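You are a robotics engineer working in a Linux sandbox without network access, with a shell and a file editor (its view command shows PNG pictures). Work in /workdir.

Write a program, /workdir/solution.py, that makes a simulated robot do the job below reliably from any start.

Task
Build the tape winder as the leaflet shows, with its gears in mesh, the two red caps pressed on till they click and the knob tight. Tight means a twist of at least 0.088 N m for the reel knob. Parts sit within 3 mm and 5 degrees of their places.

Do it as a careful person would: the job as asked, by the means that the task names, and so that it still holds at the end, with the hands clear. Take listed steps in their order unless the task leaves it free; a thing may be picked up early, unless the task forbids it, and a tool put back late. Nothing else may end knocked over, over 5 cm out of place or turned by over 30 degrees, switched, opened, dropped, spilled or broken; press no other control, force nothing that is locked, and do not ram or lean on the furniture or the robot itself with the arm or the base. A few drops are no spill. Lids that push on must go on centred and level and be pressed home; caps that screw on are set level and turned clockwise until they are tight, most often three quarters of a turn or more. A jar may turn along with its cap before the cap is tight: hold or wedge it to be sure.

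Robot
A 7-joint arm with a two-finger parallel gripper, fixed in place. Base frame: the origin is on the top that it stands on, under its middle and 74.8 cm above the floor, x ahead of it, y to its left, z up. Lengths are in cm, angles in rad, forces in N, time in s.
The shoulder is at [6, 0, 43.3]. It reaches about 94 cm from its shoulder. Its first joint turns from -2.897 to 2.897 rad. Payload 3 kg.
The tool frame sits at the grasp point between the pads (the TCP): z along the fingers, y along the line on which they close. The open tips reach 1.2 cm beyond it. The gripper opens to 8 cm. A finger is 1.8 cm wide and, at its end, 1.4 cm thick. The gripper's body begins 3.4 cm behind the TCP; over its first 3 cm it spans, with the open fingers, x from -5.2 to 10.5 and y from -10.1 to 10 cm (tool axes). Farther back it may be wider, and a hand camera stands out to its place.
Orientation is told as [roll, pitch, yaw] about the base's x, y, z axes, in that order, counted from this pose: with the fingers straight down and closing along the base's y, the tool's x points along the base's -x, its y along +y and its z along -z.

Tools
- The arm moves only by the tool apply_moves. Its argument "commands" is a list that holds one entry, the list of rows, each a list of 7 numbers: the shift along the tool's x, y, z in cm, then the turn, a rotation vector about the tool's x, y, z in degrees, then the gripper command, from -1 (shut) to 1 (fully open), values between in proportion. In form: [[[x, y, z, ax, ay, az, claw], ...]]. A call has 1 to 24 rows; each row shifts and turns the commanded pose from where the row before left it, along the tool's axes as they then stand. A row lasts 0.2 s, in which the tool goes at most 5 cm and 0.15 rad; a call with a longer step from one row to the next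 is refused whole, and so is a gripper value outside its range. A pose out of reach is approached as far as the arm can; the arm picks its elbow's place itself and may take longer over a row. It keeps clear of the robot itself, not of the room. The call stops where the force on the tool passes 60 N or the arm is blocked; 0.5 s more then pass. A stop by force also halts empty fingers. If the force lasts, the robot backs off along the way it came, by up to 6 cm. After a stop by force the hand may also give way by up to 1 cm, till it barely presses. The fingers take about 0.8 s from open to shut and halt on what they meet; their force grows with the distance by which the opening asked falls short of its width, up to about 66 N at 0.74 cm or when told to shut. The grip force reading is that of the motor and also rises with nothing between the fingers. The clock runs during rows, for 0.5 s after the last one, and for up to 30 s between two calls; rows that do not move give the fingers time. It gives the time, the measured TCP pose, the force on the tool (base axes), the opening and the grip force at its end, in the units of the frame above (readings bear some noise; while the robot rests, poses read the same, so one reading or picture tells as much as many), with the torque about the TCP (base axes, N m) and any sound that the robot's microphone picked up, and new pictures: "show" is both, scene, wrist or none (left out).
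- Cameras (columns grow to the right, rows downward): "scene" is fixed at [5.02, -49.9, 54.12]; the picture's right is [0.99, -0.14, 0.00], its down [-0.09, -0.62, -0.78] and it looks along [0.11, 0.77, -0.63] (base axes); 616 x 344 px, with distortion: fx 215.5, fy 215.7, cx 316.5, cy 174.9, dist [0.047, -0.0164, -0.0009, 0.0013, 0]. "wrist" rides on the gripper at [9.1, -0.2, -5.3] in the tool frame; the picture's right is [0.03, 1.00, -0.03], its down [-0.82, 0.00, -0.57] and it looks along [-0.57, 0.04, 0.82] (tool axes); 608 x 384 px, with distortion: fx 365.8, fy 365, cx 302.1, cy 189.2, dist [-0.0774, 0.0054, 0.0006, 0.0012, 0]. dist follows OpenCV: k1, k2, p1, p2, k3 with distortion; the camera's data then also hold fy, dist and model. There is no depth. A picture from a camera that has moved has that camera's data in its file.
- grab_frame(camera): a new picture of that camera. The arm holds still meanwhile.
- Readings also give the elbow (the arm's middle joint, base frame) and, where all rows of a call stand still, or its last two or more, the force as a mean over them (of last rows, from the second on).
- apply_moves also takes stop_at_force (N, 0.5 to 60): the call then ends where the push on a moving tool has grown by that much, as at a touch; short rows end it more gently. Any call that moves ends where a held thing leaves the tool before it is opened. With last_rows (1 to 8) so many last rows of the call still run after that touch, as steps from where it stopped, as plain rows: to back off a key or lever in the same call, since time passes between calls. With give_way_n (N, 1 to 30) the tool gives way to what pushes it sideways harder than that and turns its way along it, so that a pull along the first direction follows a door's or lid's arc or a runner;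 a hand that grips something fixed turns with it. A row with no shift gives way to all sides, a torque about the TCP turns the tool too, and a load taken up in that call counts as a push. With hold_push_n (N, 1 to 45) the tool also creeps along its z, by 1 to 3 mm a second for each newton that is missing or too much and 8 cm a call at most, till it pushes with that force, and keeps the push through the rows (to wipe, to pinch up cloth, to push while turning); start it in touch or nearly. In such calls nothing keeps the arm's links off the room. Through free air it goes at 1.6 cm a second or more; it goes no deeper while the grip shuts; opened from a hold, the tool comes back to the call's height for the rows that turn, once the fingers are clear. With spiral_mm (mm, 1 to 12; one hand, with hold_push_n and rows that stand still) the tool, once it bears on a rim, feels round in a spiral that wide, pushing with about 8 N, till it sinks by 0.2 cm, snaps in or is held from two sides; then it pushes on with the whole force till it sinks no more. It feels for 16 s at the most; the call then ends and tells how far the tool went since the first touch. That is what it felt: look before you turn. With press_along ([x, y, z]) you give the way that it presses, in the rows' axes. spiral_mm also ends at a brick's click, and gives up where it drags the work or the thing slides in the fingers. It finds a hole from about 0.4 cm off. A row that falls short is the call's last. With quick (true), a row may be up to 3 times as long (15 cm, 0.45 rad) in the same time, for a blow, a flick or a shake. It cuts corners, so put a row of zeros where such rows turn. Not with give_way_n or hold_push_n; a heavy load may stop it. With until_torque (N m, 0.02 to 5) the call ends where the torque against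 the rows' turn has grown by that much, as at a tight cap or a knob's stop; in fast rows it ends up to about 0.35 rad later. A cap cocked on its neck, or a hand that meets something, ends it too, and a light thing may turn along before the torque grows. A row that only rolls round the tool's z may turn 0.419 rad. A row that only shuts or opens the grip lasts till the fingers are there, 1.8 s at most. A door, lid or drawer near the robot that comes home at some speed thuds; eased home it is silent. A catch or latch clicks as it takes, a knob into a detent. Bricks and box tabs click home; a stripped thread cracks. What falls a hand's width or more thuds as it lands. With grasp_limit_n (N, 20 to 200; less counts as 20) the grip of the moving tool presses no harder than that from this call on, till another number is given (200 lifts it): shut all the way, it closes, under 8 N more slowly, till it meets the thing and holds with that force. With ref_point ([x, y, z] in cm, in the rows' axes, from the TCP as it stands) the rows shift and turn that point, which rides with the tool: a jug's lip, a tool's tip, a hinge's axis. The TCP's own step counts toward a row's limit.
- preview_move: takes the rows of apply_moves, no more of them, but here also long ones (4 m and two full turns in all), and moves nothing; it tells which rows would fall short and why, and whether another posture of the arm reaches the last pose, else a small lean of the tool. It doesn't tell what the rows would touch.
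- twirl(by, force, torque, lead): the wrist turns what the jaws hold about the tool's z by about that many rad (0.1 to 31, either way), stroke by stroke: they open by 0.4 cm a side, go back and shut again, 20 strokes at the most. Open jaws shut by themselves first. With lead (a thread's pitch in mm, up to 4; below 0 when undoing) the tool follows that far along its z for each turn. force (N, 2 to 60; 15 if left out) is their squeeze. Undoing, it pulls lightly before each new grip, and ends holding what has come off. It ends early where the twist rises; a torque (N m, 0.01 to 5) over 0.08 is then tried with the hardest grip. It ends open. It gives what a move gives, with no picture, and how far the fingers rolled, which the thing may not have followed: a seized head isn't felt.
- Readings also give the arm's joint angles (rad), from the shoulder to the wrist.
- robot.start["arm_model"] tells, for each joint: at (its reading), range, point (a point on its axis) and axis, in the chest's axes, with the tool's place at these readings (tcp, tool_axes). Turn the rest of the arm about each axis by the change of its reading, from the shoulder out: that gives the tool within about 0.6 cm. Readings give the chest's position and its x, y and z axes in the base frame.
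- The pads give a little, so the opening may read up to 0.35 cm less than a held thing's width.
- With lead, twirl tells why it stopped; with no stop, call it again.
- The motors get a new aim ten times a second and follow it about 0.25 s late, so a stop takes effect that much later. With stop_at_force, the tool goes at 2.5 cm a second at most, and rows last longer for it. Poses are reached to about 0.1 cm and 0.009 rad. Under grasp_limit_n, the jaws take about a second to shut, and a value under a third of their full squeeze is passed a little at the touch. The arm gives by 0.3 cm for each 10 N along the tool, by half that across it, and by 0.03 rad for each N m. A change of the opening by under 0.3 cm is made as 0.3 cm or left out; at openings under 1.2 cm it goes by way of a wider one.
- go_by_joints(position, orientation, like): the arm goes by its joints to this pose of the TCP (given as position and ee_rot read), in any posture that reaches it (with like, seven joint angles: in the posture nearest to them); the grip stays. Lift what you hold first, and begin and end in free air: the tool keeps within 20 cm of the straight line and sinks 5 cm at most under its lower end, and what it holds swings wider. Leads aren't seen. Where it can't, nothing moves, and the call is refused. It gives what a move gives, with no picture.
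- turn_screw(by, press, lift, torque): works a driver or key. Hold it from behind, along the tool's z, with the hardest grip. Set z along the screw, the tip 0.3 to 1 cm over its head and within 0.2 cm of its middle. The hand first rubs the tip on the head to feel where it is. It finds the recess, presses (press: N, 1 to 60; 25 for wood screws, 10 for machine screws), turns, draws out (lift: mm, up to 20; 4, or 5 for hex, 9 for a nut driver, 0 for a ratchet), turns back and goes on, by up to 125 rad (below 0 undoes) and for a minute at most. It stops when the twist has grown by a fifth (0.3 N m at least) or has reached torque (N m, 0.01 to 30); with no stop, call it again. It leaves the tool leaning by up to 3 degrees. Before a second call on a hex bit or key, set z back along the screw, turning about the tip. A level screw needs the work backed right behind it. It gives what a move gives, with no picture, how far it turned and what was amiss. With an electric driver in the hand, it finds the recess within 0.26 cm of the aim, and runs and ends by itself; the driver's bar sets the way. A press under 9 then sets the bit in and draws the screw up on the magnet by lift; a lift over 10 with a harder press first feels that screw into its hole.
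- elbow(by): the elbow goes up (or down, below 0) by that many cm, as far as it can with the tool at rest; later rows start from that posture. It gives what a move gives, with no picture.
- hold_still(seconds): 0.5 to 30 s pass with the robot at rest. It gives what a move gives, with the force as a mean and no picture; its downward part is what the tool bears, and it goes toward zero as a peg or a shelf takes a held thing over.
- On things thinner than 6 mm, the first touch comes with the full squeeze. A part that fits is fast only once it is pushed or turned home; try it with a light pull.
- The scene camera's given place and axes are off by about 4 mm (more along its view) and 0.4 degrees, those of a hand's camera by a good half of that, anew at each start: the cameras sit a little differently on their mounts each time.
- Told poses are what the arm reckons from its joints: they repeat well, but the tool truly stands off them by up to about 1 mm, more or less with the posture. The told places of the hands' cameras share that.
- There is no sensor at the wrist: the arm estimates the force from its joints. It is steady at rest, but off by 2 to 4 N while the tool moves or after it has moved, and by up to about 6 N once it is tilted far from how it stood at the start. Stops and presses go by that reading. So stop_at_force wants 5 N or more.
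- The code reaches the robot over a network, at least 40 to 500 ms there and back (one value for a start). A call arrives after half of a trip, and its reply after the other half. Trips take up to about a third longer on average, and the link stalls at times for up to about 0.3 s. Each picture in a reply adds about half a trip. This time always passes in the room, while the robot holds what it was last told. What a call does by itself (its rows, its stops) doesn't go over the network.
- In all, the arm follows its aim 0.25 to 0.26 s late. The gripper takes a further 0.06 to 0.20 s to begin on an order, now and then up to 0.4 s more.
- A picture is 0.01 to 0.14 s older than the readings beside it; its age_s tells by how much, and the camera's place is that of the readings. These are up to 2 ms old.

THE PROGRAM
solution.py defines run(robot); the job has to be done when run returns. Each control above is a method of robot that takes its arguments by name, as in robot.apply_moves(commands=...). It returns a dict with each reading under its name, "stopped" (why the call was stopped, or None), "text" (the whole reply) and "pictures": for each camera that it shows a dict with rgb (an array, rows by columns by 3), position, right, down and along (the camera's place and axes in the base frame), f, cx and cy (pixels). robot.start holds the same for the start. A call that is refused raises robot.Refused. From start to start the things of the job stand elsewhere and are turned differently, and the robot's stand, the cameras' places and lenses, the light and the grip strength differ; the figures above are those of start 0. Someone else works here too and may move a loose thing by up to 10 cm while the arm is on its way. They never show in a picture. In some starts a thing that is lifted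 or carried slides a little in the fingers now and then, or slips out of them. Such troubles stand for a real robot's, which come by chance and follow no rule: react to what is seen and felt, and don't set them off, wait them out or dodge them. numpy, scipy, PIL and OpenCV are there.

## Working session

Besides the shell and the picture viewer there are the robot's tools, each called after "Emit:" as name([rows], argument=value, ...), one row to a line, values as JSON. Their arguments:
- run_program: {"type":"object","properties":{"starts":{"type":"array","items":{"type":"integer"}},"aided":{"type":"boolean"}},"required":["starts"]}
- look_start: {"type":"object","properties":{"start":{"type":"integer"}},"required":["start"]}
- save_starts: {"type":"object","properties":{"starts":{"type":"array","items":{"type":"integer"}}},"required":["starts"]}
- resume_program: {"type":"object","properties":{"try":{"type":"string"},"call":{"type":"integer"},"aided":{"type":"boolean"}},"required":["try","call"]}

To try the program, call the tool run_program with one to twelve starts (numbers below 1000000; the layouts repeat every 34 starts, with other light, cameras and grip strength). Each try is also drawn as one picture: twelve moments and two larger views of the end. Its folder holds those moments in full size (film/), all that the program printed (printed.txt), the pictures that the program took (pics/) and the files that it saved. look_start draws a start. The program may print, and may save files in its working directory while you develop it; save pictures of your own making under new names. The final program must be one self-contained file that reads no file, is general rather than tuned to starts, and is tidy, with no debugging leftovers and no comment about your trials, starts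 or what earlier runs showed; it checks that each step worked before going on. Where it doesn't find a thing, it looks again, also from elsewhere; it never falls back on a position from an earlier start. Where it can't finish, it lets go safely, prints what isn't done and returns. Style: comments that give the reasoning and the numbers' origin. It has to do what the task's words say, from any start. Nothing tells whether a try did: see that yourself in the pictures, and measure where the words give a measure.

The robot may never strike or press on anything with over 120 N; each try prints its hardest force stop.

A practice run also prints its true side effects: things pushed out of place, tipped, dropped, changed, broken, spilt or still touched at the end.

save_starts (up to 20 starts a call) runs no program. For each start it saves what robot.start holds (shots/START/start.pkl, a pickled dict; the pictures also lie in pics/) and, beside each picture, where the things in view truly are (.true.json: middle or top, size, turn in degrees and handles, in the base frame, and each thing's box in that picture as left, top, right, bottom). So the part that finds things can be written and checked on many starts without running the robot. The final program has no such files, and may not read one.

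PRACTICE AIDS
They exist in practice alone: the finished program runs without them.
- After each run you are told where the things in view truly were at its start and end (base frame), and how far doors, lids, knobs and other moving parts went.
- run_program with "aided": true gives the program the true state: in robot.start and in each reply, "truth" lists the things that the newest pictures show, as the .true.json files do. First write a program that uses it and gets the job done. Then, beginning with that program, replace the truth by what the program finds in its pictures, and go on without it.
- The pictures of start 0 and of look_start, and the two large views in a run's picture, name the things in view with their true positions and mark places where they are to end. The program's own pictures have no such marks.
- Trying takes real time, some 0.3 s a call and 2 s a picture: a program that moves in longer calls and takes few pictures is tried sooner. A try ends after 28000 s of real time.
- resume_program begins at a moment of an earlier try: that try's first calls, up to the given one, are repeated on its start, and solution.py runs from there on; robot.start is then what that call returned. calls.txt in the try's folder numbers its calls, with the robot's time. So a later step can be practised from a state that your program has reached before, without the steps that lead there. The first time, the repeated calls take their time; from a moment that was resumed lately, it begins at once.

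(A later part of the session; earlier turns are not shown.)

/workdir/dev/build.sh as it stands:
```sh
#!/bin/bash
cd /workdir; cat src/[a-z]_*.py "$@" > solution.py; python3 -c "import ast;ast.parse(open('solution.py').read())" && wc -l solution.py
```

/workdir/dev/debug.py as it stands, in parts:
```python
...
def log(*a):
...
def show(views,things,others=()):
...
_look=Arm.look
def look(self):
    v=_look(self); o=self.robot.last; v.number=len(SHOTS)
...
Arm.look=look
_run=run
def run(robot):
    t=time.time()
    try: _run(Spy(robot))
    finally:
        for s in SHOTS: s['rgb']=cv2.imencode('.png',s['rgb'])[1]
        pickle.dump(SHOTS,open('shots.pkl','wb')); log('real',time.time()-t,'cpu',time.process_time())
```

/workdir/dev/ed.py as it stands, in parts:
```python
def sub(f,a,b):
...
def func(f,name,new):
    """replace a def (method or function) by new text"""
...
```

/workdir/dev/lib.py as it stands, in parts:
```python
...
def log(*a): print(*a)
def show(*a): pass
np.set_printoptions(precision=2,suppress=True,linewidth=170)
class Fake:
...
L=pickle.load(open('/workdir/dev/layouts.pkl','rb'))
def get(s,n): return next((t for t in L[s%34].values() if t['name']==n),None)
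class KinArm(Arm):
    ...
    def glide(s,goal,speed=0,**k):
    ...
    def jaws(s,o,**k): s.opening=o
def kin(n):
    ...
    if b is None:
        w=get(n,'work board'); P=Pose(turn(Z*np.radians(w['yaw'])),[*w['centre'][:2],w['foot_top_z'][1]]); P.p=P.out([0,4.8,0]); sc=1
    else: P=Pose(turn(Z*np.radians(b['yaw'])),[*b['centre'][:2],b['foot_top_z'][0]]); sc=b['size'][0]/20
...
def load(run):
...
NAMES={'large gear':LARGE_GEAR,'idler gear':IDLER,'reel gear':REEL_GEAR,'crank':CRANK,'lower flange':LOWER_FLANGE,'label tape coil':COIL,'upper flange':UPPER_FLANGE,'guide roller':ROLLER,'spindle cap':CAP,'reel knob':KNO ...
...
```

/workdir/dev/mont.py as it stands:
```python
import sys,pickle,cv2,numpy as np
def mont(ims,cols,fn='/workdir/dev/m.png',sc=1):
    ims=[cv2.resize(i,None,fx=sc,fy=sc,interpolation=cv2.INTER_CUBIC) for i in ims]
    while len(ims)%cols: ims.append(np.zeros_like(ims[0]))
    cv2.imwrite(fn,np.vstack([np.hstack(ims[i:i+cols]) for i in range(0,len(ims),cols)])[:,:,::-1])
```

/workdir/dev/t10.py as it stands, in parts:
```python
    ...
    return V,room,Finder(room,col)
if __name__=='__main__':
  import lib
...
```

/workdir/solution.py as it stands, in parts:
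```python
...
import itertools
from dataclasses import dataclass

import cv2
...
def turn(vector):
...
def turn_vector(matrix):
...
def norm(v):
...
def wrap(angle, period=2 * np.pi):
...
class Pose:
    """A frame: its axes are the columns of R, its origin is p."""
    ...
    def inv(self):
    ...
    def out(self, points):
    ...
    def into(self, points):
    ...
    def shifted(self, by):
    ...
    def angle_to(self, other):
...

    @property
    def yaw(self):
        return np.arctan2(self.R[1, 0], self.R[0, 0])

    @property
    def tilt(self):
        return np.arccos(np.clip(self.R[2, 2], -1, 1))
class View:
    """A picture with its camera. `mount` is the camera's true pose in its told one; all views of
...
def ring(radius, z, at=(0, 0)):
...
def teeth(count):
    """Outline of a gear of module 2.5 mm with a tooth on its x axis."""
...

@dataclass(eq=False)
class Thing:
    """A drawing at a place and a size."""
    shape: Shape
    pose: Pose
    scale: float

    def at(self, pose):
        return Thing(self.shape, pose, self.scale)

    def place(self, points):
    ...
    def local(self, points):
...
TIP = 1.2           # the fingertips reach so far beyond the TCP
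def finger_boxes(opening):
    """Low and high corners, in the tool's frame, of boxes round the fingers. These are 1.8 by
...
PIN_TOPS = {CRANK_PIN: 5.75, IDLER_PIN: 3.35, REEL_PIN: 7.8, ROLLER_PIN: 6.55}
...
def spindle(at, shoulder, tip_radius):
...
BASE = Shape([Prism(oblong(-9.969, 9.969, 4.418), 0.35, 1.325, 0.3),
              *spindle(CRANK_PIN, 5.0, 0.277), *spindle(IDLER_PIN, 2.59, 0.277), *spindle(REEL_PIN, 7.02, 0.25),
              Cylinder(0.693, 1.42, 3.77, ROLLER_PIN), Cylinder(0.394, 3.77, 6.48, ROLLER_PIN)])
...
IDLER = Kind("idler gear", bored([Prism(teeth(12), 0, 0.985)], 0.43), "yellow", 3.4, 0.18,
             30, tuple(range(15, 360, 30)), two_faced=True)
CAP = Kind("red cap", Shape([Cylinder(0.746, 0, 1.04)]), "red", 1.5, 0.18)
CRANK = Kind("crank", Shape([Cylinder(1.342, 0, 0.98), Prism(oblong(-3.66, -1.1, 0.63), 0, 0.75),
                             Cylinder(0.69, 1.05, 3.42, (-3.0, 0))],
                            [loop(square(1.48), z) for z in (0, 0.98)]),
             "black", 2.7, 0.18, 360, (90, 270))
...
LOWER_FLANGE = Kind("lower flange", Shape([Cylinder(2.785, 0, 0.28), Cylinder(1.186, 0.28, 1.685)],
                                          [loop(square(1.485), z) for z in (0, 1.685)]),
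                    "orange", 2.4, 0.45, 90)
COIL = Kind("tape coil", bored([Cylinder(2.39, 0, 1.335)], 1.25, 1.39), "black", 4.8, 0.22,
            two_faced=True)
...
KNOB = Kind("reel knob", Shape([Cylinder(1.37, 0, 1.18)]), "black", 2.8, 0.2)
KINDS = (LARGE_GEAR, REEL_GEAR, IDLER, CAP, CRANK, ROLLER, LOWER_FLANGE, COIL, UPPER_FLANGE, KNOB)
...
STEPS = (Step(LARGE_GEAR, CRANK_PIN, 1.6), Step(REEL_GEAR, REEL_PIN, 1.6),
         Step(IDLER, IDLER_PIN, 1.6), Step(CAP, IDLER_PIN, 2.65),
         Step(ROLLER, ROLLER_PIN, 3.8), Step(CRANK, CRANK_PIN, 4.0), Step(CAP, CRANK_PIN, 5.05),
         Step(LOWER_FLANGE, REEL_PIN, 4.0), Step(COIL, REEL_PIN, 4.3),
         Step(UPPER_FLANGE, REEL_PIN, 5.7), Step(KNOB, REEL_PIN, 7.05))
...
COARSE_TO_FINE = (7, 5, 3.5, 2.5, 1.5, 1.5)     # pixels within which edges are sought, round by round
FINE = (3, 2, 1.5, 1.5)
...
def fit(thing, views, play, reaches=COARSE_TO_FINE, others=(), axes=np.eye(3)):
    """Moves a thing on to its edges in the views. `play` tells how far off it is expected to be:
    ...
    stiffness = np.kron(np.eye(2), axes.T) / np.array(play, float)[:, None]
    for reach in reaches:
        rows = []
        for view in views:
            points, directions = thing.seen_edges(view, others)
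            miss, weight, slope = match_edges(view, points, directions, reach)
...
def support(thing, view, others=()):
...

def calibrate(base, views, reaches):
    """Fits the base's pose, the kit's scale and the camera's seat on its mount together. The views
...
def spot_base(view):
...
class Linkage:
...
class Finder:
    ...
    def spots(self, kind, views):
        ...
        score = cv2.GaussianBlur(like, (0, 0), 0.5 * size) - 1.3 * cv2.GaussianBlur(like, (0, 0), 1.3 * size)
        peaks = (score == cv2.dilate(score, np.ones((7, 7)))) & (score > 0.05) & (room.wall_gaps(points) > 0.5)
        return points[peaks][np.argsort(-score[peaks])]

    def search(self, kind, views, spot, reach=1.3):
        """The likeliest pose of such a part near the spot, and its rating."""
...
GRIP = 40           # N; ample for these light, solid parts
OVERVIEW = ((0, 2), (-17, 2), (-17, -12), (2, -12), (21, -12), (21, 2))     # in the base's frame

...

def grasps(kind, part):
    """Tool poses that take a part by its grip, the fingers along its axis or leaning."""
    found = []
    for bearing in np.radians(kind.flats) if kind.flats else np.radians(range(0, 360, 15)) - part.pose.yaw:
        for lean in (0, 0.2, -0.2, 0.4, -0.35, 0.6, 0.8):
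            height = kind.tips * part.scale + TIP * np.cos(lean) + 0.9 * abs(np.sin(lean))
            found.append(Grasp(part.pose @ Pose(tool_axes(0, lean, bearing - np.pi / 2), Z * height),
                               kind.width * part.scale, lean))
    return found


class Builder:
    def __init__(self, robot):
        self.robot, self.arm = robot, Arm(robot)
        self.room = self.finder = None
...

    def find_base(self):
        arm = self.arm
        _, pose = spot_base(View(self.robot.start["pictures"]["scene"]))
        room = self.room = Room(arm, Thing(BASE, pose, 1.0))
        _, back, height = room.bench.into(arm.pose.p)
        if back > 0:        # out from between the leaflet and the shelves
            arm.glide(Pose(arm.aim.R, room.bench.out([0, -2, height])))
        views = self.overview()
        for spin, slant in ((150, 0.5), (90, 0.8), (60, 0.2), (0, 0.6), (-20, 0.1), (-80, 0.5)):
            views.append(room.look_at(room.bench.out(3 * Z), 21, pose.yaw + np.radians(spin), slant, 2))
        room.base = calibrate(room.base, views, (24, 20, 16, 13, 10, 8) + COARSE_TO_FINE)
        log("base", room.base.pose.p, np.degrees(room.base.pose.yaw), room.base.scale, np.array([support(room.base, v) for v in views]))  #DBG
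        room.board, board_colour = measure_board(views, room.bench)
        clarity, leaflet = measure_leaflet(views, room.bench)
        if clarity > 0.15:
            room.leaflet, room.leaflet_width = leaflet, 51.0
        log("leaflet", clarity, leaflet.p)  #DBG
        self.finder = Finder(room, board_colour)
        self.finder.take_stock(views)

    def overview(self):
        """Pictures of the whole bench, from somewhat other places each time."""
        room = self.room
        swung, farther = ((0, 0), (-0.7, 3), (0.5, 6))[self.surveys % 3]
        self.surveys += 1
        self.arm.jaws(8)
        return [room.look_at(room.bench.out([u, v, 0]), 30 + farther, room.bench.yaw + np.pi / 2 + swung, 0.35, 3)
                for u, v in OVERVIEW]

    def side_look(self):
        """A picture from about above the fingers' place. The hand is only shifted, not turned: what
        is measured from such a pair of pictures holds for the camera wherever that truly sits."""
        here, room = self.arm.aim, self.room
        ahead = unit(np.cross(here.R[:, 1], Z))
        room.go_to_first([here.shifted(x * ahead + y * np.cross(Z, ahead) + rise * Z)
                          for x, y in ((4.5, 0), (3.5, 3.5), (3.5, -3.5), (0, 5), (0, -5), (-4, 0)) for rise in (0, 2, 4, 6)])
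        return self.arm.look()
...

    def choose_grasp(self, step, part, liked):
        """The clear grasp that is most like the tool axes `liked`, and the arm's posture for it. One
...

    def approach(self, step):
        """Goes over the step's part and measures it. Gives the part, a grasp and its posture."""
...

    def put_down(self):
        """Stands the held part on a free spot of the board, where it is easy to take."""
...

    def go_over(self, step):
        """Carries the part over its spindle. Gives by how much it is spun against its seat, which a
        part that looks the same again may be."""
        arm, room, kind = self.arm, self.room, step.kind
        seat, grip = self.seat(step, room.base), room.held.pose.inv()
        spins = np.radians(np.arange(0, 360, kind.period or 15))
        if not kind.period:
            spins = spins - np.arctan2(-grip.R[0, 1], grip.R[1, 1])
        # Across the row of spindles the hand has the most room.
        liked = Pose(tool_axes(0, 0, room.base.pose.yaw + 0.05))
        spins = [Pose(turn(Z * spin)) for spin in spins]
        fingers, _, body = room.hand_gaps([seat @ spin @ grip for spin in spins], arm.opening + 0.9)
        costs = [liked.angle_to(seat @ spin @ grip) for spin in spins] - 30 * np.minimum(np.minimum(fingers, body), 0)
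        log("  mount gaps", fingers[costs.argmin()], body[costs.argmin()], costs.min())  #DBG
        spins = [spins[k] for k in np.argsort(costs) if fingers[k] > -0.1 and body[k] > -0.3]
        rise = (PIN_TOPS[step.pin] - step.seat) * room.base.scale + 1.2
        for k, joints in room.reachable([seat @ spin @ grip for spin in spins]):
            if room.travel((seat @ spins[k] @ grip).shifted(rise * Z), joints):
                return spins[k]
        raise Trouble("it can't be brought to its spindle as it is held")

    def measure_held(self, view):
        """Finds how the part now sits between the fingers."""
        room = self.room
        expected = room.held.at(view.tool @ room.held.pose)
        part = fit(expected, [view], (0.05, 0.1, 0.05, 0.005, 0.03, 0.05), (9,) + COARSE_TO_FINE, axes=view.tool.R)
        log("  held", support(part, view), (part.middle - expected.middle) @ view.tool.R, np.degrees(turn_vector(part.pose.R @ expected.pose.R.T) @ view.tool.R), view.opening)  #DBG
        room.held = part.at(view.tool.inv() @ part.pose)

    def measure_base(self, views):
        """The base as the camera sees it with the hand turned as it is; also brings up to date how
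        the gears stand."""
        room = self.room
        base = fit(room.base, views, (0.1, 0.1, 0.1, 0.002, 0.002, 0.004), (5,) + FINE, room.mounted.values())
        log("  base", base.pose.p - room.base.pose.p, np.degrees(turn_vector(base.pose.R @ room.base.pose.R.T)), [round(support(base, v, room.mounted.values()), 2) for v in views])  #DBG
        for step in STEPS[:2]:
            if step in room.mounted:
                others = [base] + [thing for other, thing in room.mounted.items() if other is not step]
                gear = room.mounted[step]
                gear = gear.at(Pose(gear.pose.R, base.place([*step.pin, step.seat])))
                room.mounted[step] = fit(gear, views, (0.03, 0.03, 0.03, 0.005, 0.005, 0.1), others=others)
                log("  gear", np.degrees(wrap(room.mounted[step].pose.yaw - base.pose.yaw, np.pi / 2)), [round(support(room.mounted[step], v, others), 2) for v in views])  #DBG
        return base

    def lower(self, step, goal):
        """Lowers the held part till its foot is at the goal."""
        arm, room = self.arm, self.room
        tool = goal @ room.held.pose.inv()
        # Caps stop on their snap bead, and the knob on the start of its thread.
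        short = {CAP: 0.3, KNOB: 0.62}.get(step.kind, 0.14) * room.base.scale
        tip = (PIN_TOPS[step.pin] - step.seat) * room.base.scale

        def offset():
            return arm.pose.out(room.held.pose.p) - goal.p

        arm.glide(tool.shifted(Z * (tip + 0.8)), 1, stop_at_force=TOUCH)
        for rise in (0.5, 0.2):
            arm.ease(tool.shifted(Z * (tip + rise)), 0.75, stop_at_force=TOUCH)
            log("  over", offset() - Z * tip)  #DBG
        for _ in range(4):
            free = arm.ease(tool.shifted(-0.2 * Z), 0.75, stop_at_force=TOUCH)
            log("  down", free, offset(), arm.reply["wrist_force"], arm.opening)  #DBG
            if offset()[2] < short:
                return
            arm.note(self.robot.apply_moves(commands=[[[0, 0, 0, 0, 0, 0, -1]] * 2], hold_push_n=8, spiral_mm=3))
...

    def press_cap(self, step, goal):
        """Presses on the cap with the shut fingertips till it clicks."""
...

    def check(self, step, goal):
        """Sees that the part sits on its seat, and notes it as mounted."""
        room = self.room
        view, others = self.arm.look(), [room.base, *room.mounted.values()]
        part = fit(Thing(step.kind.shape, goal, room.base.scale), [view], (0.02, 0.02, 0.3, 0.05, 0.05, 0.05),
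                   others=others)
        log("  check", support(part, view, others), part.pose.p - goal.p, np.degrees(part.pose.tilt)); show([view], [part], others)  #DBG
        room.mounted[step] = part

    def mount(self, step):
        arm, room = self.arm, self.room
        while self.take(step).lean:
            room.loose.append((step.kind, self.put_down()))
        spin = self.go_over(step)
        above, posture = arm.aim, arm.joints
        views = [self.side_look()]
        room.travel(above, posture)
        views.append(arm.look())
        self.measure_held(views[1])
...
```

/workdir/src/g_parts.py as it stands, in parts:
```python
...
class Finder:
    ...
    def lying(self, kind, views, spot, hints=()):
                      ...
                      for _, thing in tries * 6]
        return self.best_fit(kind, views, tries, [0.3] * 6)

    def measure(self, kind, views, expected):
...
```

View /workdir/dev/m.png

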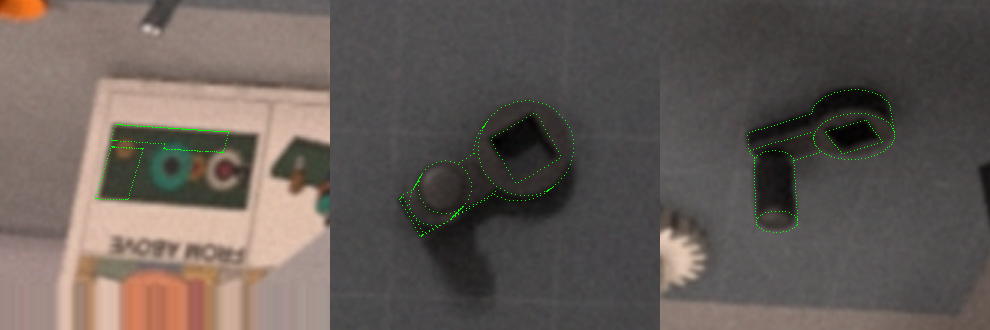

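```bash
cd /workdir/dev; python3 - <<'E'
from ed import *
sub('g','''            peaks = (score == cv2.dilate(score, np.ones((7, 7)))) & (score > 0.05) & (room.wall_gaps(points) > 0.5)
''','''            peaks = (score == cv2.dilate(score, np.ones((7, 7)))) & (score > 0.05) & (room.wall_gaps(points) > 0.5)
            if height > 2:      # so high up a part can only lie on the winder
                peaks &= (abs(room.base.local(points)) < [12, 6.5, 12]).all(-1)
''')
sub('g','''        return self.best_fit(kind, views, tries, [0.3] * 6)
''','''        rating, thing = self.best_fit(kind, views, tries, [0.3] * 6)
        return 0.9 * rating, thing      # with so much freedom, more edges match by chance
''')
sub('h','''OVERVIEW =''','''TWIST = 0.12        # N m; the task's 0.088 and a margin
OVERVIEW =''')
func('h','Grasp','''
@dataclass
class Grasp:
    tool: Pose
    width: float
    detour: float       # how far it is from the grasp for mounting; 0 for that one
    opening: float = 0
    joints: np.ndarray = None
''')
func('h','grasps','''
def grasps(kind, part):
    """Yields the grasps on a part: the fingers along its axis, or pitched as the hand can be."""
    for number, grip in enumerate(kind.grips):
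        for bearing in np.radians(grip.flats) if grip.flats else np.radians(range(0, 360, 15)) - part.pose.yaw:
            up = Z @ part.pose.R @ tool_axes(0, 0, bearing - np.pi / 2)
            plumb = np.arctan2(up[0], -up[2])       # the fingers' pitch when they lie along the axis
            if abs(up[1]) > (0.45 if part.pose.tilt < 0.6 else 0.14):
                continue
            for lean in [0] * (abs(plumb) < 0.8) + [wrap(pitch - plumb) for pitch in PITCHES]:
                height = grip.tips * part.scale + max(TIP * np.cos(lean) + 0.9 * abs(np.sin(lean)), -0.3)
                tool = Pose(tool_axes(0, lean, bearing - np.pi / 2), [*np.multiply(grip.at, part.scale), height])
                yield Grasp(part.pose @ tool, grip.width * part.scale, abs(lean) + 0.4 * number)
'''.replace("[0] * (abs(plumb) < 0.8)","[0] * int(abs(plumb) < 0.8)"))
sub('h','''

@dataclass
class Grasp''','''PITCHES = (0, 0.2, -0.2, 0.4, -0.35, 0.6, 0.8)      # beyond these the camera or the block meets the bench


@dataclass
class Grasp''')
sub('a','import dataclass\n','import dataclass, replace\n')
func('h','find_base','''
    def find_base(self):
        """Finds the base, calibrates the hand camera on it and measures what is round it."""
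        arm = self.arm
        room = self.room = Room(arm, Thing(BASE, spot_base(View(self.robot.start["pictures"]["scene"])), 1.0))
        _, back, height = room.bench.into(arm.pose.p)
        if back > 0:        # out from between the leaflet and the shelves
            arm.glide(Pose(arm.aim.R, room.bench.out([0, -2, height])))
        for _ in range(3):
            views = self.overview()
            for spin, slant in ((150, 0.5), (90, 0.8), (60, 0.2), (0, 0.6), (-20, 0.1), (-80, 0.5)):
                views.append(room.look_at(room.bench.out(3 * Z), 21, room.bench.yaw + np.radians(spin), slant, 2))
            base = calibrate(room.base, views)
            log("base", base.pose.p, np.degrees(base.pose.yaw), base.scale, support(base, views))  #DBG
            if support(base, views) > CONVINCING:
                break
            arm.mount = Pose()
            room.base = room.base.at(spot_base(views[0], room.bench.yaw, board_share=0.2))
            room.bench = room.base.pose
        else:
            raise Trouble("the winder's base is nowhere to be seen")
        room.base, room.bench = base, Pose(turn(Z * base.pose.yaw), base.pose.p)
        room.board, board_colour = measure_board(views, room.bench)
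        clarity, *leaflet = measure_leaflet(views, room.bench)
        if clarity > 0.15:
            room.leaflet, room.leaflet_width = leaflet
        log("leaflet", clarity, leaflet[0].p, leaflet[1])  #DBG
        self.finder = Finder(room, board_colour)
        self.finder.take_stock(views)

    def survey(self):
        """Looks over the whole bench again."""
        views = self.overview()
        self.measure_base(views)
        self.finder.take_stock(views)
''')
sub('c','def calibrate(base, views, reaches):','def calibrate(base, views):')
sub('c','''    for reach in reaches:
        rows = []
        for view in views:
            points, directions = base''','''    for reach in FAR_TO_FINE:
        rows = []
        for view in views:
            points, directions = base''')
func('h','choose_grasp','''
    def choose_grasp(self, kind, part, liked):
        """The clear grasp that is most like the tool axes `liked`. One from which the part can go
        straight on to its spindle comes first."""
        room, ranked = self.room, []
        for width, options in itertools.groupby(grasps(kind, part), lambda grasp: grasp.width):
            options = list(options)
            for spare in (1.4, 0.6):
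                # Where the fingertips would meet the floor, the part is taken nearer to their ends.
                tips = box_points(finger_boxes(width + spare), 0.6)
                lifts = [max(0, 0.13 - (q[:, 2] - room.floor_under(q)).min())
                         for q in (grasp.tool.out(tips) for grasp in options)]
                tools = [grasp.tool.shifted(Z * lift) for grasp, lift in zip(options, lifts)]
                gaps = room.hand_gaps(tools, width + spare, target=part).T
                for grasp, tool, lift, (fingers, _, body) in zip(options, tools, lifts, gaps):
                    own = box_gaps(tool.into(part.cloud), finger_boxes(width + 0.5)).min()
                    if fingers > 0.1 and body > 0.3 and own > 0 and lift < 0.45:
                        detour = grasp.detour + lift * (lift > 0.2)
                        cost = (20 * detour + 4 * bool(detour) + 10 * lift + tool.angle_to(Pose(liked))
                                - spare - 3 * min(fingers, 0.6) - 2 * min(body, 1.6))
                        ranked.append((cost, Grasp(tool, width, detour, width + spare)))
        ranked = [grasp for _, grasp in sorted(ranked, key=lambda t: t[0])]
        for k, joints in room.reachable([grasp.tool for grasp in ranked]):
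            return replace(ranked[k], joints=joints)
        raise Trouble("the fingers can't get at it")
''')
func('h','approach','''
    def approach(self, kind):
        """Goes over a loose part of that kind and measures it. Gives the part and a grasp on it."""
        arm, room = self.arm, self.room
        if all(known is not kind for known, _ in room.loose):
            self.survey()
        parts = [thing for known, thing in room.loose if known is kind]
        if not parts:
            raise Trouble("it is nowhere to be seen")
        part = min(parts, key=lambda thing: norm(thing.middle - room.base.middle))
        number, outward = room.loose.index((kind, part)), part.middle - SHOULDER
        grasp = self.choose_grasp(kind, part, tool_axes(0, 0, np.arctan2(outward[1], outward[0]) + 0.3))
        for _ in range(3):
            arm.jaws(grasp.opening)
            if not room.travel(room.raised(grasp.tool.shifted(3 * Z), 5.5), grasp.joints):
                raise Trouble("there is no free way to it")
            views = [arm.look(), self.side_look()]
            was = part  #DBG
            rating, part = self.finder.measure(kind, views, part)
            log("  close", rating, part.middle, part.middle - was.middle, np.degrees(part.pose.tilt), "detour", grasp.detour); show(views, [part], room.winder)  #DBG
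            if rating < CONVINCING:
                raise Trouble("it no longer lies where it was seen")
            room.loose[number] = kind, part
            grasp = self.choose_grasp(kind, part, arm.aim.R)
            if grasp.tool.angle_to(arm.aim) < 0.3:
                break
        return part, grasp
''')
func('h','take','''
    def take(self, kind, part, grasp):
        """Shuts the fingers on the part."""
        arm, room = self.arm, self.room
        back = -grasp.tool.R[:, 2]
        before = grasp.tool.shifted(back * (TIP + 1.0 - grasp.tool.into(part.cloud)[:, 2].min()))
        arm.jaws(grasp.opening)
        if not (room.travel(before, grasp.joints) and arm.ease(grasp.tool.shifted(0.5 * back), 2, stop_at_force=TOUCH)):
            raise Trouble("the fingers didn't get down round it")
        if not arm.ease(grasp.tool, 1, stop_at_force=TOUCH):
            arm.glide(arm.aim.shifted(0.1 * back))
        if kind is COIL:
            self.close_gently(grasp.width)
        else:
            arm.jaws(0, grasp_limit_n=GRIP)
        log("  grip", grasp.tool.into(arm.pose.p), arm.opening - grasp.width, arm.reply["gripper_force"])  #DBG
        if abs(arm.opening + 0.05 - grasp.width) > 0.35 or not arm.grips:
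            raise Trouble("the fingers didn't close on it")
        room.loose.remove((kind, part))
        middle = arm.pose.into(grasp.tool.p)
        room.held = part.at((arm.pose.inv() @ part.pose).shifted(-Y * middle[1]))     # the pads centre it

    def close_gently(self, width):
        """Closes the fingers till they first bear: the coil is soft, and under more than a few
        newtons it squashes and turns on edge. The jaws make no small moves, so each try is a fresh one."""
        for opening in width + np.arange(0.12, -0.3, -0.035):
            self.arm.jaws(width + 0.6, grasp_limit_n=200)
            self.arm.jaws(opening)
            log("  gently", opening - width, self.arm.opening - width, self.arm.reply["gripper_force"])  #DBG
            if self.arm.grips:
                return
''')
sub('e','''    def look(self):''','''    @property
    def grips(self):
        """Whether the pads bear on something. Idle, the motor reads up to 0.2 N; the thinnest grip is 1.3 cm."""
        return self.reply["gripper_force"] > 0.7 and self.opening > 0.6

    def look(self):''')
func('h','put_down','''
    def put_down(self, kind):
        """Stands the held part on a free spot of the board, where it is easy to take. If the hand
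        can't pitch so far, the part is let go as near to upright as it gets, and tips the rest."""
        arm, room = self.arm, self.room
        spots = room.bench.out(grid(np.arange(-24, 25, 2), np.arange(-14, 4, 2), 0)).reshape(-1, 3)
        cloud = np.vstack([thing.cloud for thing in room.things])
        free = norm((spots[:, None] - cloud)[..., :2]).min(1) * (room.floor_gaps(spots + Z) > 0.9)
        merit = (np.minimum(free, 7) - 0.03 * norm(spots - arm.pose.p)
                 - 0.3 * np.maximum(abs(norm((spots - SHOULDER)[:, :2]) - 50) - 14, 0))
        upright = np.arctan2(room.held.pose.R[0, 2], -room.held.pose.R[2, 2])
        points, poses = np.vstack([room.held.cloud, box_points(finger_boxes(arm.opening), 3)]), []
        for pitch in dict.fromkeys(np.clip(upright, -0.5 * limit, limit) for limit in (1.0, 0.85, 0.7, 0.5, 0)):
            choice = [Pose(R, spot - R @ room.held.middle * [1, 1, 0] + Z * (0.5 - (points @ R[2]).min()))
                      for spot in spots[np.argsort(-merit)[:12:2]]
                      for R in (tool_axes(0, pitch, yaw) for yaw in np.radians(range(0, 360, 20)))]
            roomy = room.hand_gaps(choice, arm.opening)[2] > 0.9
            poses += sorted(itertools.compress(choice, roomy), key=arm.aim.angle_to)
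        room.go_to_first(poses, 0.4)
        arm.glide(arm.aim.shifted(-0.6 * Z), 0.7, stop_at_force=TOUCH)
        part = self.let_go()
        log("  put down", part.middle, np.degrees(part.pose.tilt))  #DBG
        if part.pose.tilt < 0.7:
            part = part.around(part.middle, turn(Z * part.pose.yaw))
        room.loose.append((kind, part.at(part.pose.shifted(Z * (room.bench.p[2] - part.cloud[:, 2].min())))))
''')
func('h','seat','''
    def seat(self, step):
        """Where the step's part is to be. Keyed parts and the idler go by how the gears stand."""
        base, spin = self.room.base, 0.0
        gears = [wrap(self.room.mounted[gear].pose.yaw - base.pose.yaw, np.pi / 2)
                 for gear in STEPS[:2] if gear in self.room.mounted]
        if step.kind is IDLER:
            # A gap has to face each neighbour's tooth, and turns against it by the ratio of their teeth.
            spin = (np.pi - np.angle(np.exp(20j * gears[0]) + np.exp(12j * gears[1]))) / 12
        elif step.kind in (CRANK, LOWER_FLANGE):
            spin = gears[step.kind is LOWER_FLANGE]
        return Pose(turn(Z * (base.pose.yaw + spin)), base.place([*step.pin, step.seat]))

    def is_home(self, step, part):
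        """Whether the part is down on its spindle. The crank droops by 5 degrees till it has its cap."""
        x, y, z = self.seat(step).into(part.pose.p)
        return np.hypot(x, y) < 0.3 and -0.3 < z < SHORT.get(step.kind, 0.3) and part.pose.tilt < 0.13
''')
sub('h','''PITCHES = (''','''# Till they are fastened, the caps stop so far short on their snap bead and the knob on its thread.
SHORT = {CAP: 0.42, KNOB: 0.62}
PITCHES = (''')
func('h','go_over','''
    def go_over(self, step):
        """Carries the part over its spindle. Gives by how much it is spun against its seat, which a
        part that looks the same again may be."""
        arm, room, kind = self.arm, self.room, step.kind
        seat, grip = self.seat(step), room.held.pose.inv()
        spins = np.radians(np.arange(0, 360, kind.period or 15))
        if not kind.period:
            spins = spins - np.arctan2(-grip.R[0, 1], grip.R[1, 1])
        spins = [Pose(turn(Z * spin)) for spin in spins]
        tools = [seat @ spin @ grip for spin in spins]
        fingers, _, body = room.hand_gaps(tools, arm.opening + 0.9)
        # Across the row of spindles the hand has the most room.
        liked = Pose(tool_axes(0, 0, room.base.pose.yaw + 0.05))
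        costs = [liked.angle_to(tool) for tool in tools] - 8 * np.minimum(fingers, 0.5) - 8 * np.minimum(body, 0.2)
        order = [k for k in np.argsort(costs) if fingers[k] > -0.1 and body[k] > -0.3]
        log("  mount gaps", fingers[costs.argmin()], body[costs.argmin()], liked.angle_to(tools[costs.argmin()]))  #DBG
        rise = (PIN_TOPS[step.pin] - step.seat) * room.base.scale + 1.2
        for k, joints in room.reachable([tools[k] for k in order]):
            if room.travel(tools[order[k]].shifted(rise * Z), joints):
                return spins[order[k]]
        raise Trouble("it can't be brought to its spindle as it is held")
''')
func('h','measure_held','''
    def measure_held(self, view):
        """Finds how the part now sits between the fingers. It may have slid down or swung on the pads."""
        room, tool = self.room, view.tool
        expected, found = room.held.at(tool @ room.held.pose), []
        for down, swung in itertools.product((0, 0.35, 0.7), (0, 0.2, -0.2)):
            guess = room.held.at(tool @ Pose(turn(Y * swung), Z * down) @ room.held.pose)
            part = fit(guess, [view], (0.06, 0.1, 0.1, 0.005, 0.05, 0.05), (9,) + COARSE_TO_FINE, axes=tool.R)
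            found.append((support(part, [view]) - 0.03 * bool(down or swung), part))
        rating, part = max(found, key=lambda t: t[0])
        log("  held", rating, (part.middle - expected.middle) @ tool.R, np.degrees(turn_vector(part.pose.R @ expected.pose.R.T) @ tool.R), view.opening)  #DBG
        if rating < 0.25:       # the fingers hide and shade much of it
            raise Trouble("it has shifted too far between the fingers")
        room.held = part.at(tool.inv() @ part.pose)
''')
func('h','measure_base','''
    def measure_base(self, views):
        """Brings up to date where the base stands, as the camera sees it with the hand turned as it
        is, and how the gears are turned. The base is light, and a part that goes on can nudge it."""
        room = self.room
        last = Pose(turn(Z * room.base.pose.yaw), [*room.base.pose.p[:2], room.bench.p[2]])

        def guesses():
            yield last, (5,) + FINE
            for shift in (0 * Z, *ring(0.6, 0)[::4, :3]):
                yield last.shifted(shift), FAR_TO_FINE[2:]
            yield spot_base(views[0], last.yaw, board_share=0), FAR_TO_FINE

        found = []
        for pose, reaches in guesses():
            room.move_base(pose)
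            base = fit(room.base, views, (0.3, 0.3, 0.06, 0.002, 0.002, 0.02), reaches, room.mounted.values())
            room.move_base(base.pose)
            found.append((support(base, views, room.mounted.values()), base.pose))
            if found[-1][0] > CONVINCING:
                break
        rating, pose = max(found, key=lambda t: t[0])
        log("  base", rating, len(found), pose.p - last.p, np.degrees(turn_vector(pose.R @ last.R.T)))  #DBG
        if rating < 0.25:       # the parts on it hide its clearest edges
            room.move_base(last)
            raise Trouble("the base isn't where it stood")
        room.move_base(pose)
        for step in STEPS[:2]:
            if step in room.mounted:
                gear = room.mounted[step]
                others = [thing for thing in room.winder if thing is not gear]
                gear = gear.at(Pose(turn(Z * gear.pose.yaw), self.seat(step).p))
                room.mounted[step] = fit(gear, views, (0.03, 0.03, 0.03, 0.005, 0.005, 0.1), others=others)
                log("  gear", np.degrees(wrap(room.mounted[step].pose.yaw - pose.yaw, np.pi / 2)), support(room.mounted[step], views, others))  #DBG
''')
func('h','lower','''
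    def lower(self, step, goal):
        """Lowers the held part till its foot is at the goal. Where it catches on the way it is
        stirred, at first by little: once the spindle is in its bore, it drags the base along."""
        arm, room = self.arm, self.room
        tool = goal @ room.held.pose.inv()
        tip = (PIN_TOPS[step.pin] - step.seat) * room.base.scale
        arm.glide(tool.shifted(Z * (tip + 0.8)), 1, stop_at_force=TOUCH)
        for rise in (0.5, 0.2):
            arm.ease(tool.shifted(Z * (tip + rise)), 0.75, stop_at_force=TOUCH)
        log("  over", arm.pose.p - tool.p - Z * tip)  #DBG
        arm.ease(tool.shifted(-0.2 * Z), 0.75, stop_at_force=TOUCH)
        for radius in (0.12, 0.2, 0.28, 0.36, 0):
            log("  down", arm.pose.p - tool.p, arm.reply["wrist_force"], arm.opening, arm.reply["gripper_force"])  #DBG
            if arm.pose.p[2] - tool.p[2] < SHORT.get(step.kind, 0.3):
                return
            if not radius or arm.opening < 0.6:
                raise Trouble("it doesn't go down on its spindle")
            arm.stir(radius, 0.14 * bool(step.kind.period), TOUCH)
''')
func('h','check','''
    def check(self, step, goal):
        """Sees that the part sits on its seat, and notes it as mounted."""
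        room = self.room
        views = [self.arm.look(), self.side_look()]
        room.mounted[step] = Thing(step.kind.shape, goal, room.base.scale)
        try:
            self.measure_base(views)
        finally:
            part = room.mounted.pop(step)
        fits = [fit(part.at(part.pose @ Pose(turn(Z * spin))), views, (0.05, 0.05, 0.3, 0.05, 0.05, 0.1),
                    others=room.winder) for spin in (0, 0.13, -0.13)]
        rating, part = max(((support(part, views, room.winder), part) for part in fits), key=lambda t: t[0])
        log("  check", rating, self.seat(step).into(part.pose.p), np.degrees(part.pose.tilt)); show(views, [part], room.winder)  #DBG
        if rating < CONVINCING or not self.is_home(step, part):
            raise Trouble("it doesn't sit on its seat")
        room.mounted[step] = part
''')
func('h','mount','''
    def put_on(self, step):
        """Brings the held part down on its spindle and gives its pose there."""
        arm, room = self.arm, self.room
        spin = self.go_over(step)
        above, posture = arm.aim, arm.joints
        views = [self.side_look()]
        if not room.travel(above, posture):
            raise Trouble("there is no free way to its spindle")
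        views.append(arm.look())
        self.measure_held(views[1])
        for view in views:
            view.held = room.held.at(view.tool @ room.held.pose)
        self.measure_base(views)
        show(views[:1], [room.base], room.winder); show(views[1:], [room.base, views[1].held], room.winder)  #DBG
        goal = self.seat(step) @ spin
        self.lower(step, goal)
        return goal

    def mount(self, step):
        """Does one step of the leaflet. Its part may lie anywhere, even on its seat already."""
        room, kind = self.room, step.kind
        for _ in range(5):
            part, grasp = self.approach(kind)
            self.take(kind, part, grasp)
            if self.is_home(step, part) or not grasp.detour:
                break
            self.put_down(kind)
        else:
            raise Trouble("it can't be stood up")
        goal = part.pose if self.is_home(step, part) else self.put_on(step)
        if kind is KNOB:
            self.tighten(goal)
        self.let_go()
        if kind is CAP:
            self.press_cap(goal)
        self.check(step, goal)

    def free_hand(self, kind):
        """Gets the hand empty and clear, wherever it is."""
        arm, room = self.arm, self.room
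        if room.held and arm.opening > 0.6:
            try:
                self.put_down(kind)
                return
            except Trouble:     # then it is set down right here
                arm.glide(arm.aim.shifted(-Z * (arm.aim.p[2] - room.bench.p[2]) * arm.grips), 2, stop_at_force=TOUCH)
        self.let_go()
''')
sub('h','def press_cap(self, step, goal):','def press_cap(self, goal):')
func('h','build','''
    def do(self, step):
        """Does the step, with a fresh look at the whole bench after each mishap. Tells whether it is done."""
        self.arm.sounds = ""
        for attempt in range(7):
            log(step.kind.name); checkpoint(self)  #DBG
            try:
                if attempt:
                    self.survey()
                self.mount(step)
                return True
            except Trouble as trouble:
                print(f"{step.kind.name}: {trouble}")
                log("TROUBLE", trouble, self.arm.opening)  #DBG
                self.free_hand(step.kind)
        return False

    def build(self):
        """Gives the steps that are left undone."""
        try:
            self.find_base()
        except Trouble as trouble:
            print(trouble)
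            return STEPS
        return list(itertools.dropwhile(self.do, STEPS))
''')
func('h','run','''
def run(robot):
    undone = Builder(robot).build()
    print("Not mounted: " + ", ".join(step.kind.name for step in undone) if undone else "The winder is built.")
''')
s=open('debug.py').read()
s=s.replace('_run=run\n','''STATES={}
def checkpoint(b):
    r=b.room; P=lambda p:(p.R,p.p)
    STATES[CALLS[0]]=dict(base=(P(r.base.pose),r.base.scale),bench=P(r.bench),board=r.board,leaflet=P(r.leaflet),lw=r.leaflet_width,mount=P(b.arm.mount),col=b.finder.board_colour,
        loose=[(KINDS.index(k),P(t.pose)) for k,t in r.loose],mounted=[(STEPS.index(s),P(t.pose)) for s,t in r.mounted.items()],aim=P(b.arm.aim),
        start={k:b.robot.start[k] for k in ('arm_model','chest axes','chest position','ee_rot','position')})
    pickle.dump(STATES,open('states.pkl','wb'))
def restore(b,S):
    P=lambda p:Pose(*p); sc=S['base'][1]; b.arm.linkage=Linkage(S['start']); b.arm.mount=P(S['mount'])
    r=b.room=Room(b.arm,Thing(BASE,P(S['base'][0]),sc)); r.bench,r.board,r.leaflet,r.leaflet_width=P(S['bench']),S['board'],P(S['leaflet']),S['lw']
    r.loose=[(KINDS[k],Thing(KINDS[k].shape,P(p),sc)) for k,p in S['loose']]; r.mounted={STEPS[k]:Thing(STEPS[k].kind.shape,P(p),sc) for k,p in S['mounted']}
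    b.finder=Finder(r,S['col']); b.arm.claw=b.arm.opening/4-1; b.robot.start.update(S['start'])
_run=run
''')
open('debug.py','w').write(s)
open('resume.py','w').write('''import sys,pickle,base64,subprocess
# resume.py RUN CALL [extra.py]: builds a solution.py that goes on from the last checkpoint at or before CALL
S=pickle.load(open(f'/workdir/runs/{sys.argv[1]}/states.pkl','rb')); k=max(c for c in S if c<=int(sys.argv[2])); print(list(S),k)
open('/workdir/dev/_res.py','w').write(f"""
import base64
STATE=pickle.loads(base64.b64decode({base64.b64encode(pickle.dumps(S[k]))!r}))
def resumed(b): print([s.kind.name for s in itertools.dropwhile(b.do,[s for s in STEPS if s not in b.room.mounted])])
def _run(robot):
    robot.start['pictures']=robot.grab_frame(camera='wrist')['pictures']
    b=Builder(robot); restore(b,STATE); resumed(b)
""")
subprocess.run(['/workdir/dev/build.sh','dev/debug.py','dev/_res.py']+sys.argv[3:])
''')
sub('/workdir/dev/lib.py','def show(*a): pass','def show(*a): pass\ndef checkpoint(*a): pass')
E
cat > t12.py <<'E'
# plans every layout with a kinematic arm
from lib import *
import lib
lib.log=lambda *a: None
def world(n):
    arm,room=kin(n); B=Builder.__new__(Builder); B.arm,B.room=arm,room; sc=room.base.scale
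    w=get(n,'work board'); l=get(n,'leaflet')
    if w: c=room.bench.into(w['centre']); room.board=np.array([[*(c[:2]-np.array(w['size'][:2])/2),-.82],[*(c[:2]+np.array(w['size'][:2])/2),0]])
    if l:
        P=room.bench.inv()@Pose(turn(Z*np.radians(l['yaw'])),l['centre']); P.p=P.out([0,-l['size'][1]/2-.4,0]); P.p[2]=-.82; room.leaflet,room.leaflet_width=P,l['size'][0]+2.5
    for t in L[n].values():
        if t['name'] in NAMES:
            k=NAMES[t['name']]; th=Thing(k.shape,Pose(),sc).around(np.array(t['centre']),turn(Z*np.radians(t['yaw'])))
            th.pose.p[2]=room.floor_under(th.cloud).max(); room.loose.append((k,th))
    return B
if __name__=='__main__':
  for n in range(int(sys.argv[1]),34,2):
    B=world(n); arm,room=B.arm,B.room; txt=''; t0=time.time()
    for st in STEPS:
        k=st.kind
        try:
            for _ in range(3):
                c=[t for kk,t in room.loose if kk is k]
                if not c: txt+=' (no %s)'%k.name; break
                part=min(c,key=lambda t:norm(t.middle-room.base.middle)); o=part.middle-SHOULDER
                g=B.choose_grasp(k,part,tool_axes(0,0,np.arctan2(o[1],o[0])+.3)); arm.opening=g.opening
                assert room.travel(room.raised(g.tool.shifted(3*Z),5.5),g.joints),'way'
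                B.side_look(); back=-g.tool.R[:,2]
                assert room.travel(g.tool.shifted(back*(TIP+1-g.tool.into(part.cloud)[:,2].min())),g.joints),'before'
                assert arm.glide(g.tool),'down'
                room.loose.remove((k,part)); room.held=part.at(arm.pose.inv()@part.pose); arm.opening=g.width
                if g.detour: txt+=' %s %.2f;'%(k.name,g.detour); B.put_down(k)
                else:
                    B.go_over(st); a,q=arm.aim,arm.joints; B.side_look(); assert room.travel(a,q),'back'; break
        except (Trouble,AssertionError) as e: txt+=' FAIL %s %s;'%(k.name,e); room.loose=[x for x in room.loose if x[1] is not part]
        room.held=None; room.mounted[st]=Thing(k.shape,B.seat(st),room.base.scale)
    print(n,'%.0fs'%(time.time()-t0),txt,flush=True)
E
export OMP_NUM_THREADS=1; (python3 t12.py 0 > o0.txt 2>&1 & python3 t12.py 1 > o1.txt 2>&1; wait); cat o0.txt o1.txt
```

```text
0 35s  crank 0.40; red cap 0.20; tape coil 0.20; upper flange 0.20; reel knob 0.20;
2 22s  FAIL crank way;
4 27s  tape coil 0.60;
6 28s  lower flange 0.35;
8 28s  guide roller 0.20; crank 0.40;
10 23s  idler gear 0.20; (no red cap)
12 26s  guide roller 0.20; FAIL crank way; tape coil 0.20;
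14 30s  crank 0.35; upper flange 0.20;
16 35s  reel gear 0.35; guide roller 0.20; crank 0.40; lower flange 0.20;
18 27s  large gear 0.20; FAIL crank way; red cap 0.20;
20 29s  crank 0.20; red cap 0.20; tape coil 0.80;
22 20s  FAIL upper flange down;
24 22s 
26 26s  idler gear 0.20; lower flange 0.20;
28 27s  reel gear 0.40; lower flange 0.20;
30 26s  guide roller 0.20; tape coil 0.20;
32 28s  reel gear 0.20; upper flange 0.20;
1 27s  lower flange 0.60;
3 28s  lower flange 0.40; tape coil 0.20;
5 33s  guide roller 0.20; crank 0.40; lower flange 0.20; tape coil 0.20;
7 26s  idler gear 0.20;
9 34s  crank 0.60; red cap 0.40; lower flange 0.35; tape coil 0.20;
11 32s  idler gear 0.20; crank 0.40; lower flange 0.20; tape coil 0.20;
13 24s 
15 27s  crank 0.60;
17 25s  idler gear 0.20;
19 27s  crank 1.00; (no red cap) tape coil 0.20; upper flange 0.20;
21 27s  idler gear 0.20; tape coil 0.35;
23 27s  tape coil 0.60; upper flange 0.60;
25 22s  (no red cap) tape coil 0.20;
27 23s  tape coil 0.20;
29 21s  FAIL crank way;
31 23s  lower flange 0.35;
33 20s 
```

```bash
cd /workdir/dev; python3 - <<'E'
from ed import *
sub('h','''    joints: np.ndarray = None
''','''    before: Pose = None     # from where the fingers go in along their length
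    joints: np.ndarray = None
''')
sub('h','''            return replace(ranked[k], joints=joints)
''','''            tool = ranked[k].tool
            before = tool @ Pose(p=Z * (tool.into(part.cloud)[:, 2].min() - TIP - 1.0))
            way = [tool, *(before.toward(room.raised(before, 5.5), share) for share in (0, 0.5, 1))]
            postures, reached = self.arm.linkage.postures(way, near=joints)
            fingers, _, body = room.hand_gaps(way, ranked[k].opening, target=part)
            if reached.all() and min(*fingers, *body, body[-1] - 1, *room.arm_gaps(postures) - 0.5) > 0.1:
                return replace(ranked[k], before=before, joints=joints)
''')
sub('h','room.raised(grasp.tool.shifted(3 * Z), 5.5)','room.raised(grasp.before, 5.5)')
sub('h','''        before = grasp.tool.shifted(back * (TIP + 1.0 - grasp.tool.into(part.cloud)[:, 2].min()))
''','')
sub('h','''        if not (room.travel(before, grasp.joints) and arm.ease(grasp.tool.shifted(0.5 * back), 2, stop_at_force=TOUCH)):''','''        if not (room.travel(grasp.before, grasp.joints)
                and arm.ease(grasp.tool.shifted(0.5 * back), 2, stop_at_force=TOUCH)):''')
sub('/workdir/dev/t12.py','room.raised(g.tool.shifted(3*Z),5.5)','room.raised(g.before,5.5)')
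sub('/workdir/dev/t12.py','g.tool.shifted(back*(TIP+1-g.tool.into(part.cloud)[:,2].min()))','g.before')
sub('/workdir/dev/t12.py','range(int(sys.argv[1]),34,2)','eval(sys.argv[1])')
E
export OMP_NUM_THREADS=1; (python3 t12.py 2,12,18,4,20 > o0.txt 2>&1 & python3 t12.py 22,29,19,15,23 > o1.txt 2>&1; wait); cat o0.txt o1.txt
```

```text
2 24s  crank 0.60;
12 29s  guide roller 0.20; crank 0.75; tape coil 0.20;
18 24s  large gear 0.20; crank 0.75; FAIL crank the hand can't get there; FAIL red cap way; FAIL lower flange way; FAIL tape coil way; FAIL upper flange way; FAIL reel knob way;
4 24s  tape coil 0.60;
20 28s  crank 0.20; red cap 0.20; tape coil 0.80;
22 22s  FAIL upper flange down;
29 25s  crank 1.20;
19 26s  crank 1.00; (no red cap) tape coil 0.20; upper flange 0.20;
15 23s  crank 0.60;
23 27s  tape coil 0.60; upper flange 0.60;
```

```bash
cd /workdir/dev; cat > t13.py <<'E'
from t12 import *
for n,k in ((18,CRANK),(22,UPPER_FLANGE),(29,CRANK)):
    B=world(n); arm,room=B.arm,B.room
    room.loose=[x for x in room.loose if KINDS.index(x[0])>=KINDS.index(k) or x[0] is CAP]
    part=[t for kk,t in room.loose if kk is k][0]; o=part.middle-SHOULDER
    g=B.choose_grasp(k,part,tool_axes(0,0,np.arctan2(o[1],o[0])+.3)); arm.opening=g.opening
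    print(n,part.middle,g.tool.p,Rotation.from_matrix(g.tool.R@FINGERS_DOWN).as_euler('xyz'),g.joints,g.detour)
    arm.log=True
    room.travel(room.raised(g.before,5.5),g.joints); B.side_look(); room.travel(g.before,g.joints); print(arm.joints); arm.glide(g.tool)
    room.loose.remove((k,part)); room.held=part.at(arm.pose.inv()@part.pose); arm.opening=g.width
    for h in (0,3,5.5,7.5,10):
        P=room.raised(arm.aim,h); q,ok=arm.linkage.postures([P],near=arm.joints); print(h,ok,q,room.arm_gaps(q),room.hand_gaps([P],g.width,room.held).T)
E
python3 t13.py
```

```text
18 [18.9  -8.6   2.56] [20.78 -8.56  3.88] [ 0.   -0.35  2.62] [-0.53  0.62  0.16  2.94  0.61 -0.08 -3.6 ] 0.7500000000000001
swing [21.63 -9.05  7.74] [-0.34  0.4   0.02  3.    0.65  0.11 -3.59]
swing [ 34.66 -29.86  20.8 ] [-0.96  0.08  0.15  2.68 -0.03  0.38 -1.01]
swing [ 34.66 -29.86  20.8 ] [-0.96  0.08  0.15  2.68 -0.03  0.38 -0.21]
swing [ 19.13 -13.38  13.74] [-2.53  0.66  1.3   3.   -1.3   0.89 -2.51]
swing [ 34.66 -29.86  20.8 ] [-0.96  0.08  0.15  2.68 -0.03  0.38 -1.01]
swing [21.63 -9.05  7.74] [-0.34  0.4   0.02  3.    0.65  0.11 -3.59]
glide [21.63 -9.05  6.57] True
[-0.4   0.47  0.07  2.97  0.66  0.06 -3.61]
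glide [20.78 -8.56  3.88] True
0 [ True] [[-0.53  0.61  0.15  2.95  0.55 -0.08 -3.55]] [3.28] [[3.35 0.   1.33]]
3 [False] [[-0.41  0.46  0.1   3.    0.7   0.04 -3.61]] [1.45] [[3.09 3.   2.21]]
5.5 [False] [[-0.13  0.36 -0.14  3.    0.71  0.21 -3.61]] [-1.17] [[1.52 5.5  3.63]]
7.5 [False] [[ 0.23  0.3  -0.47  3.    0.74  0.35 -3.61]] [-3.33] [[1.51 7.5  3.55]]
10 [False] [[ 0.81  0.3  -1.02  3.    0.76  0.53 -3.61]] [-5.84] [[ 1.87 10.    2.71]]
22 [ 54.5 -68.1   1. ] [ 54.5  -68.1    2.32] [0.   0.6  1.57] [-0.76  1.65 -0.42  0.61 -0.1   0.49 -2.14] 0.6000000000000001
swing [ 54.5 -66.8   7.4] [-0.66  1.37 -0.43  1.04 -0.11  0.36 -2.14]
glide [ 54.5 -66.8  14.9] True
swing [ 54.5 -62.3  14.9] [-1.23  1.08  0.48  1.33 -1.4   0.68 -1.55]
glide [ 54.5 -62.3   7.4] True
glide [ 54.5 -66.8   7.4] True
glide [ 54.5  -66.8    4.22] True
[-1.15  1.5   0.49  0.82 -1.39  0.66 -1.72]
glide [ 54.5  -68.1    2.32] False
0 [ True] [[-1.15  1.5   0.49  0.82 -1.39  0.66 -1.72]] [5.71] [[ 6.66 -0.    4.05]]
3 [ True] [[-1.18  1.4   0.49  0.93 -1.39  0.67 -1.7 ]] [5.71] [[6.66 3.   7.05]]
5.5 [ True] [[-1.19  1.33  0.49  1.   -1.38  0.68 -1.69]] [6.91] [[6.66 5.5  9.41]]
7.5 [ True] [[-1.2   1.28  0.49  1.05 -1.36  0.69 -1.7 ]] [7.95] [[6.95 7.5  9.47]]
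10 [ True] [[-1.22  1.22  0.5   1.1  -1.34  0.7  -1.71]] [9.26] [[ 8.04 10.   10.06]]
29 [19.8  -6.5   1.85] [18.92 -4.85  3.22] [ 0.    0.8  -0.26] [-1.21  0.84  0.5   2.7  -1.01  0.84  0.67] 1.1999999999999997
swing [21.14 -5.44  7.08] [-1.14  0.65  0.55  2.74 -0.74  0.83  0.5 ]
glide [25.49 -6.61  7.08] True
glide [21.14 -5.44  7.08] True
glide [21.14 -5.44  5.46] True
[-1.15  0.73  0.53  2.71 -0.82  0.84  0.55]
glide [18.92 -4.85  3.22] True
0 [ True] [[-1.21  0.84  0.5   2.7  -1.01  0.83  0.67]] [6.57] [[3.97 0.   0.57]]
3 [ True] [[-1.18  0.69  0.53  2.77 -0.86  0.81  0.57]] [8.88] [[2.3  3.   0.16]]
5.5 [ True] [[-1.15  0.55  0.55  2.84 -0.7   0.8   0.46]] [9.19] [[ 2.08  5.5  -1.39]]
7.5 [ True] [[-1.1   0.43  0.57  2.88 -0.55  0.79  0.35]] [9.85] [[ 2.11  7.5  -2.33]]
10 [ True] [[-1.    0.26  0.56  2.93 -0.33  0.82  0.19]] [11.19] [[ 3.26 10.   -3.01]]
```

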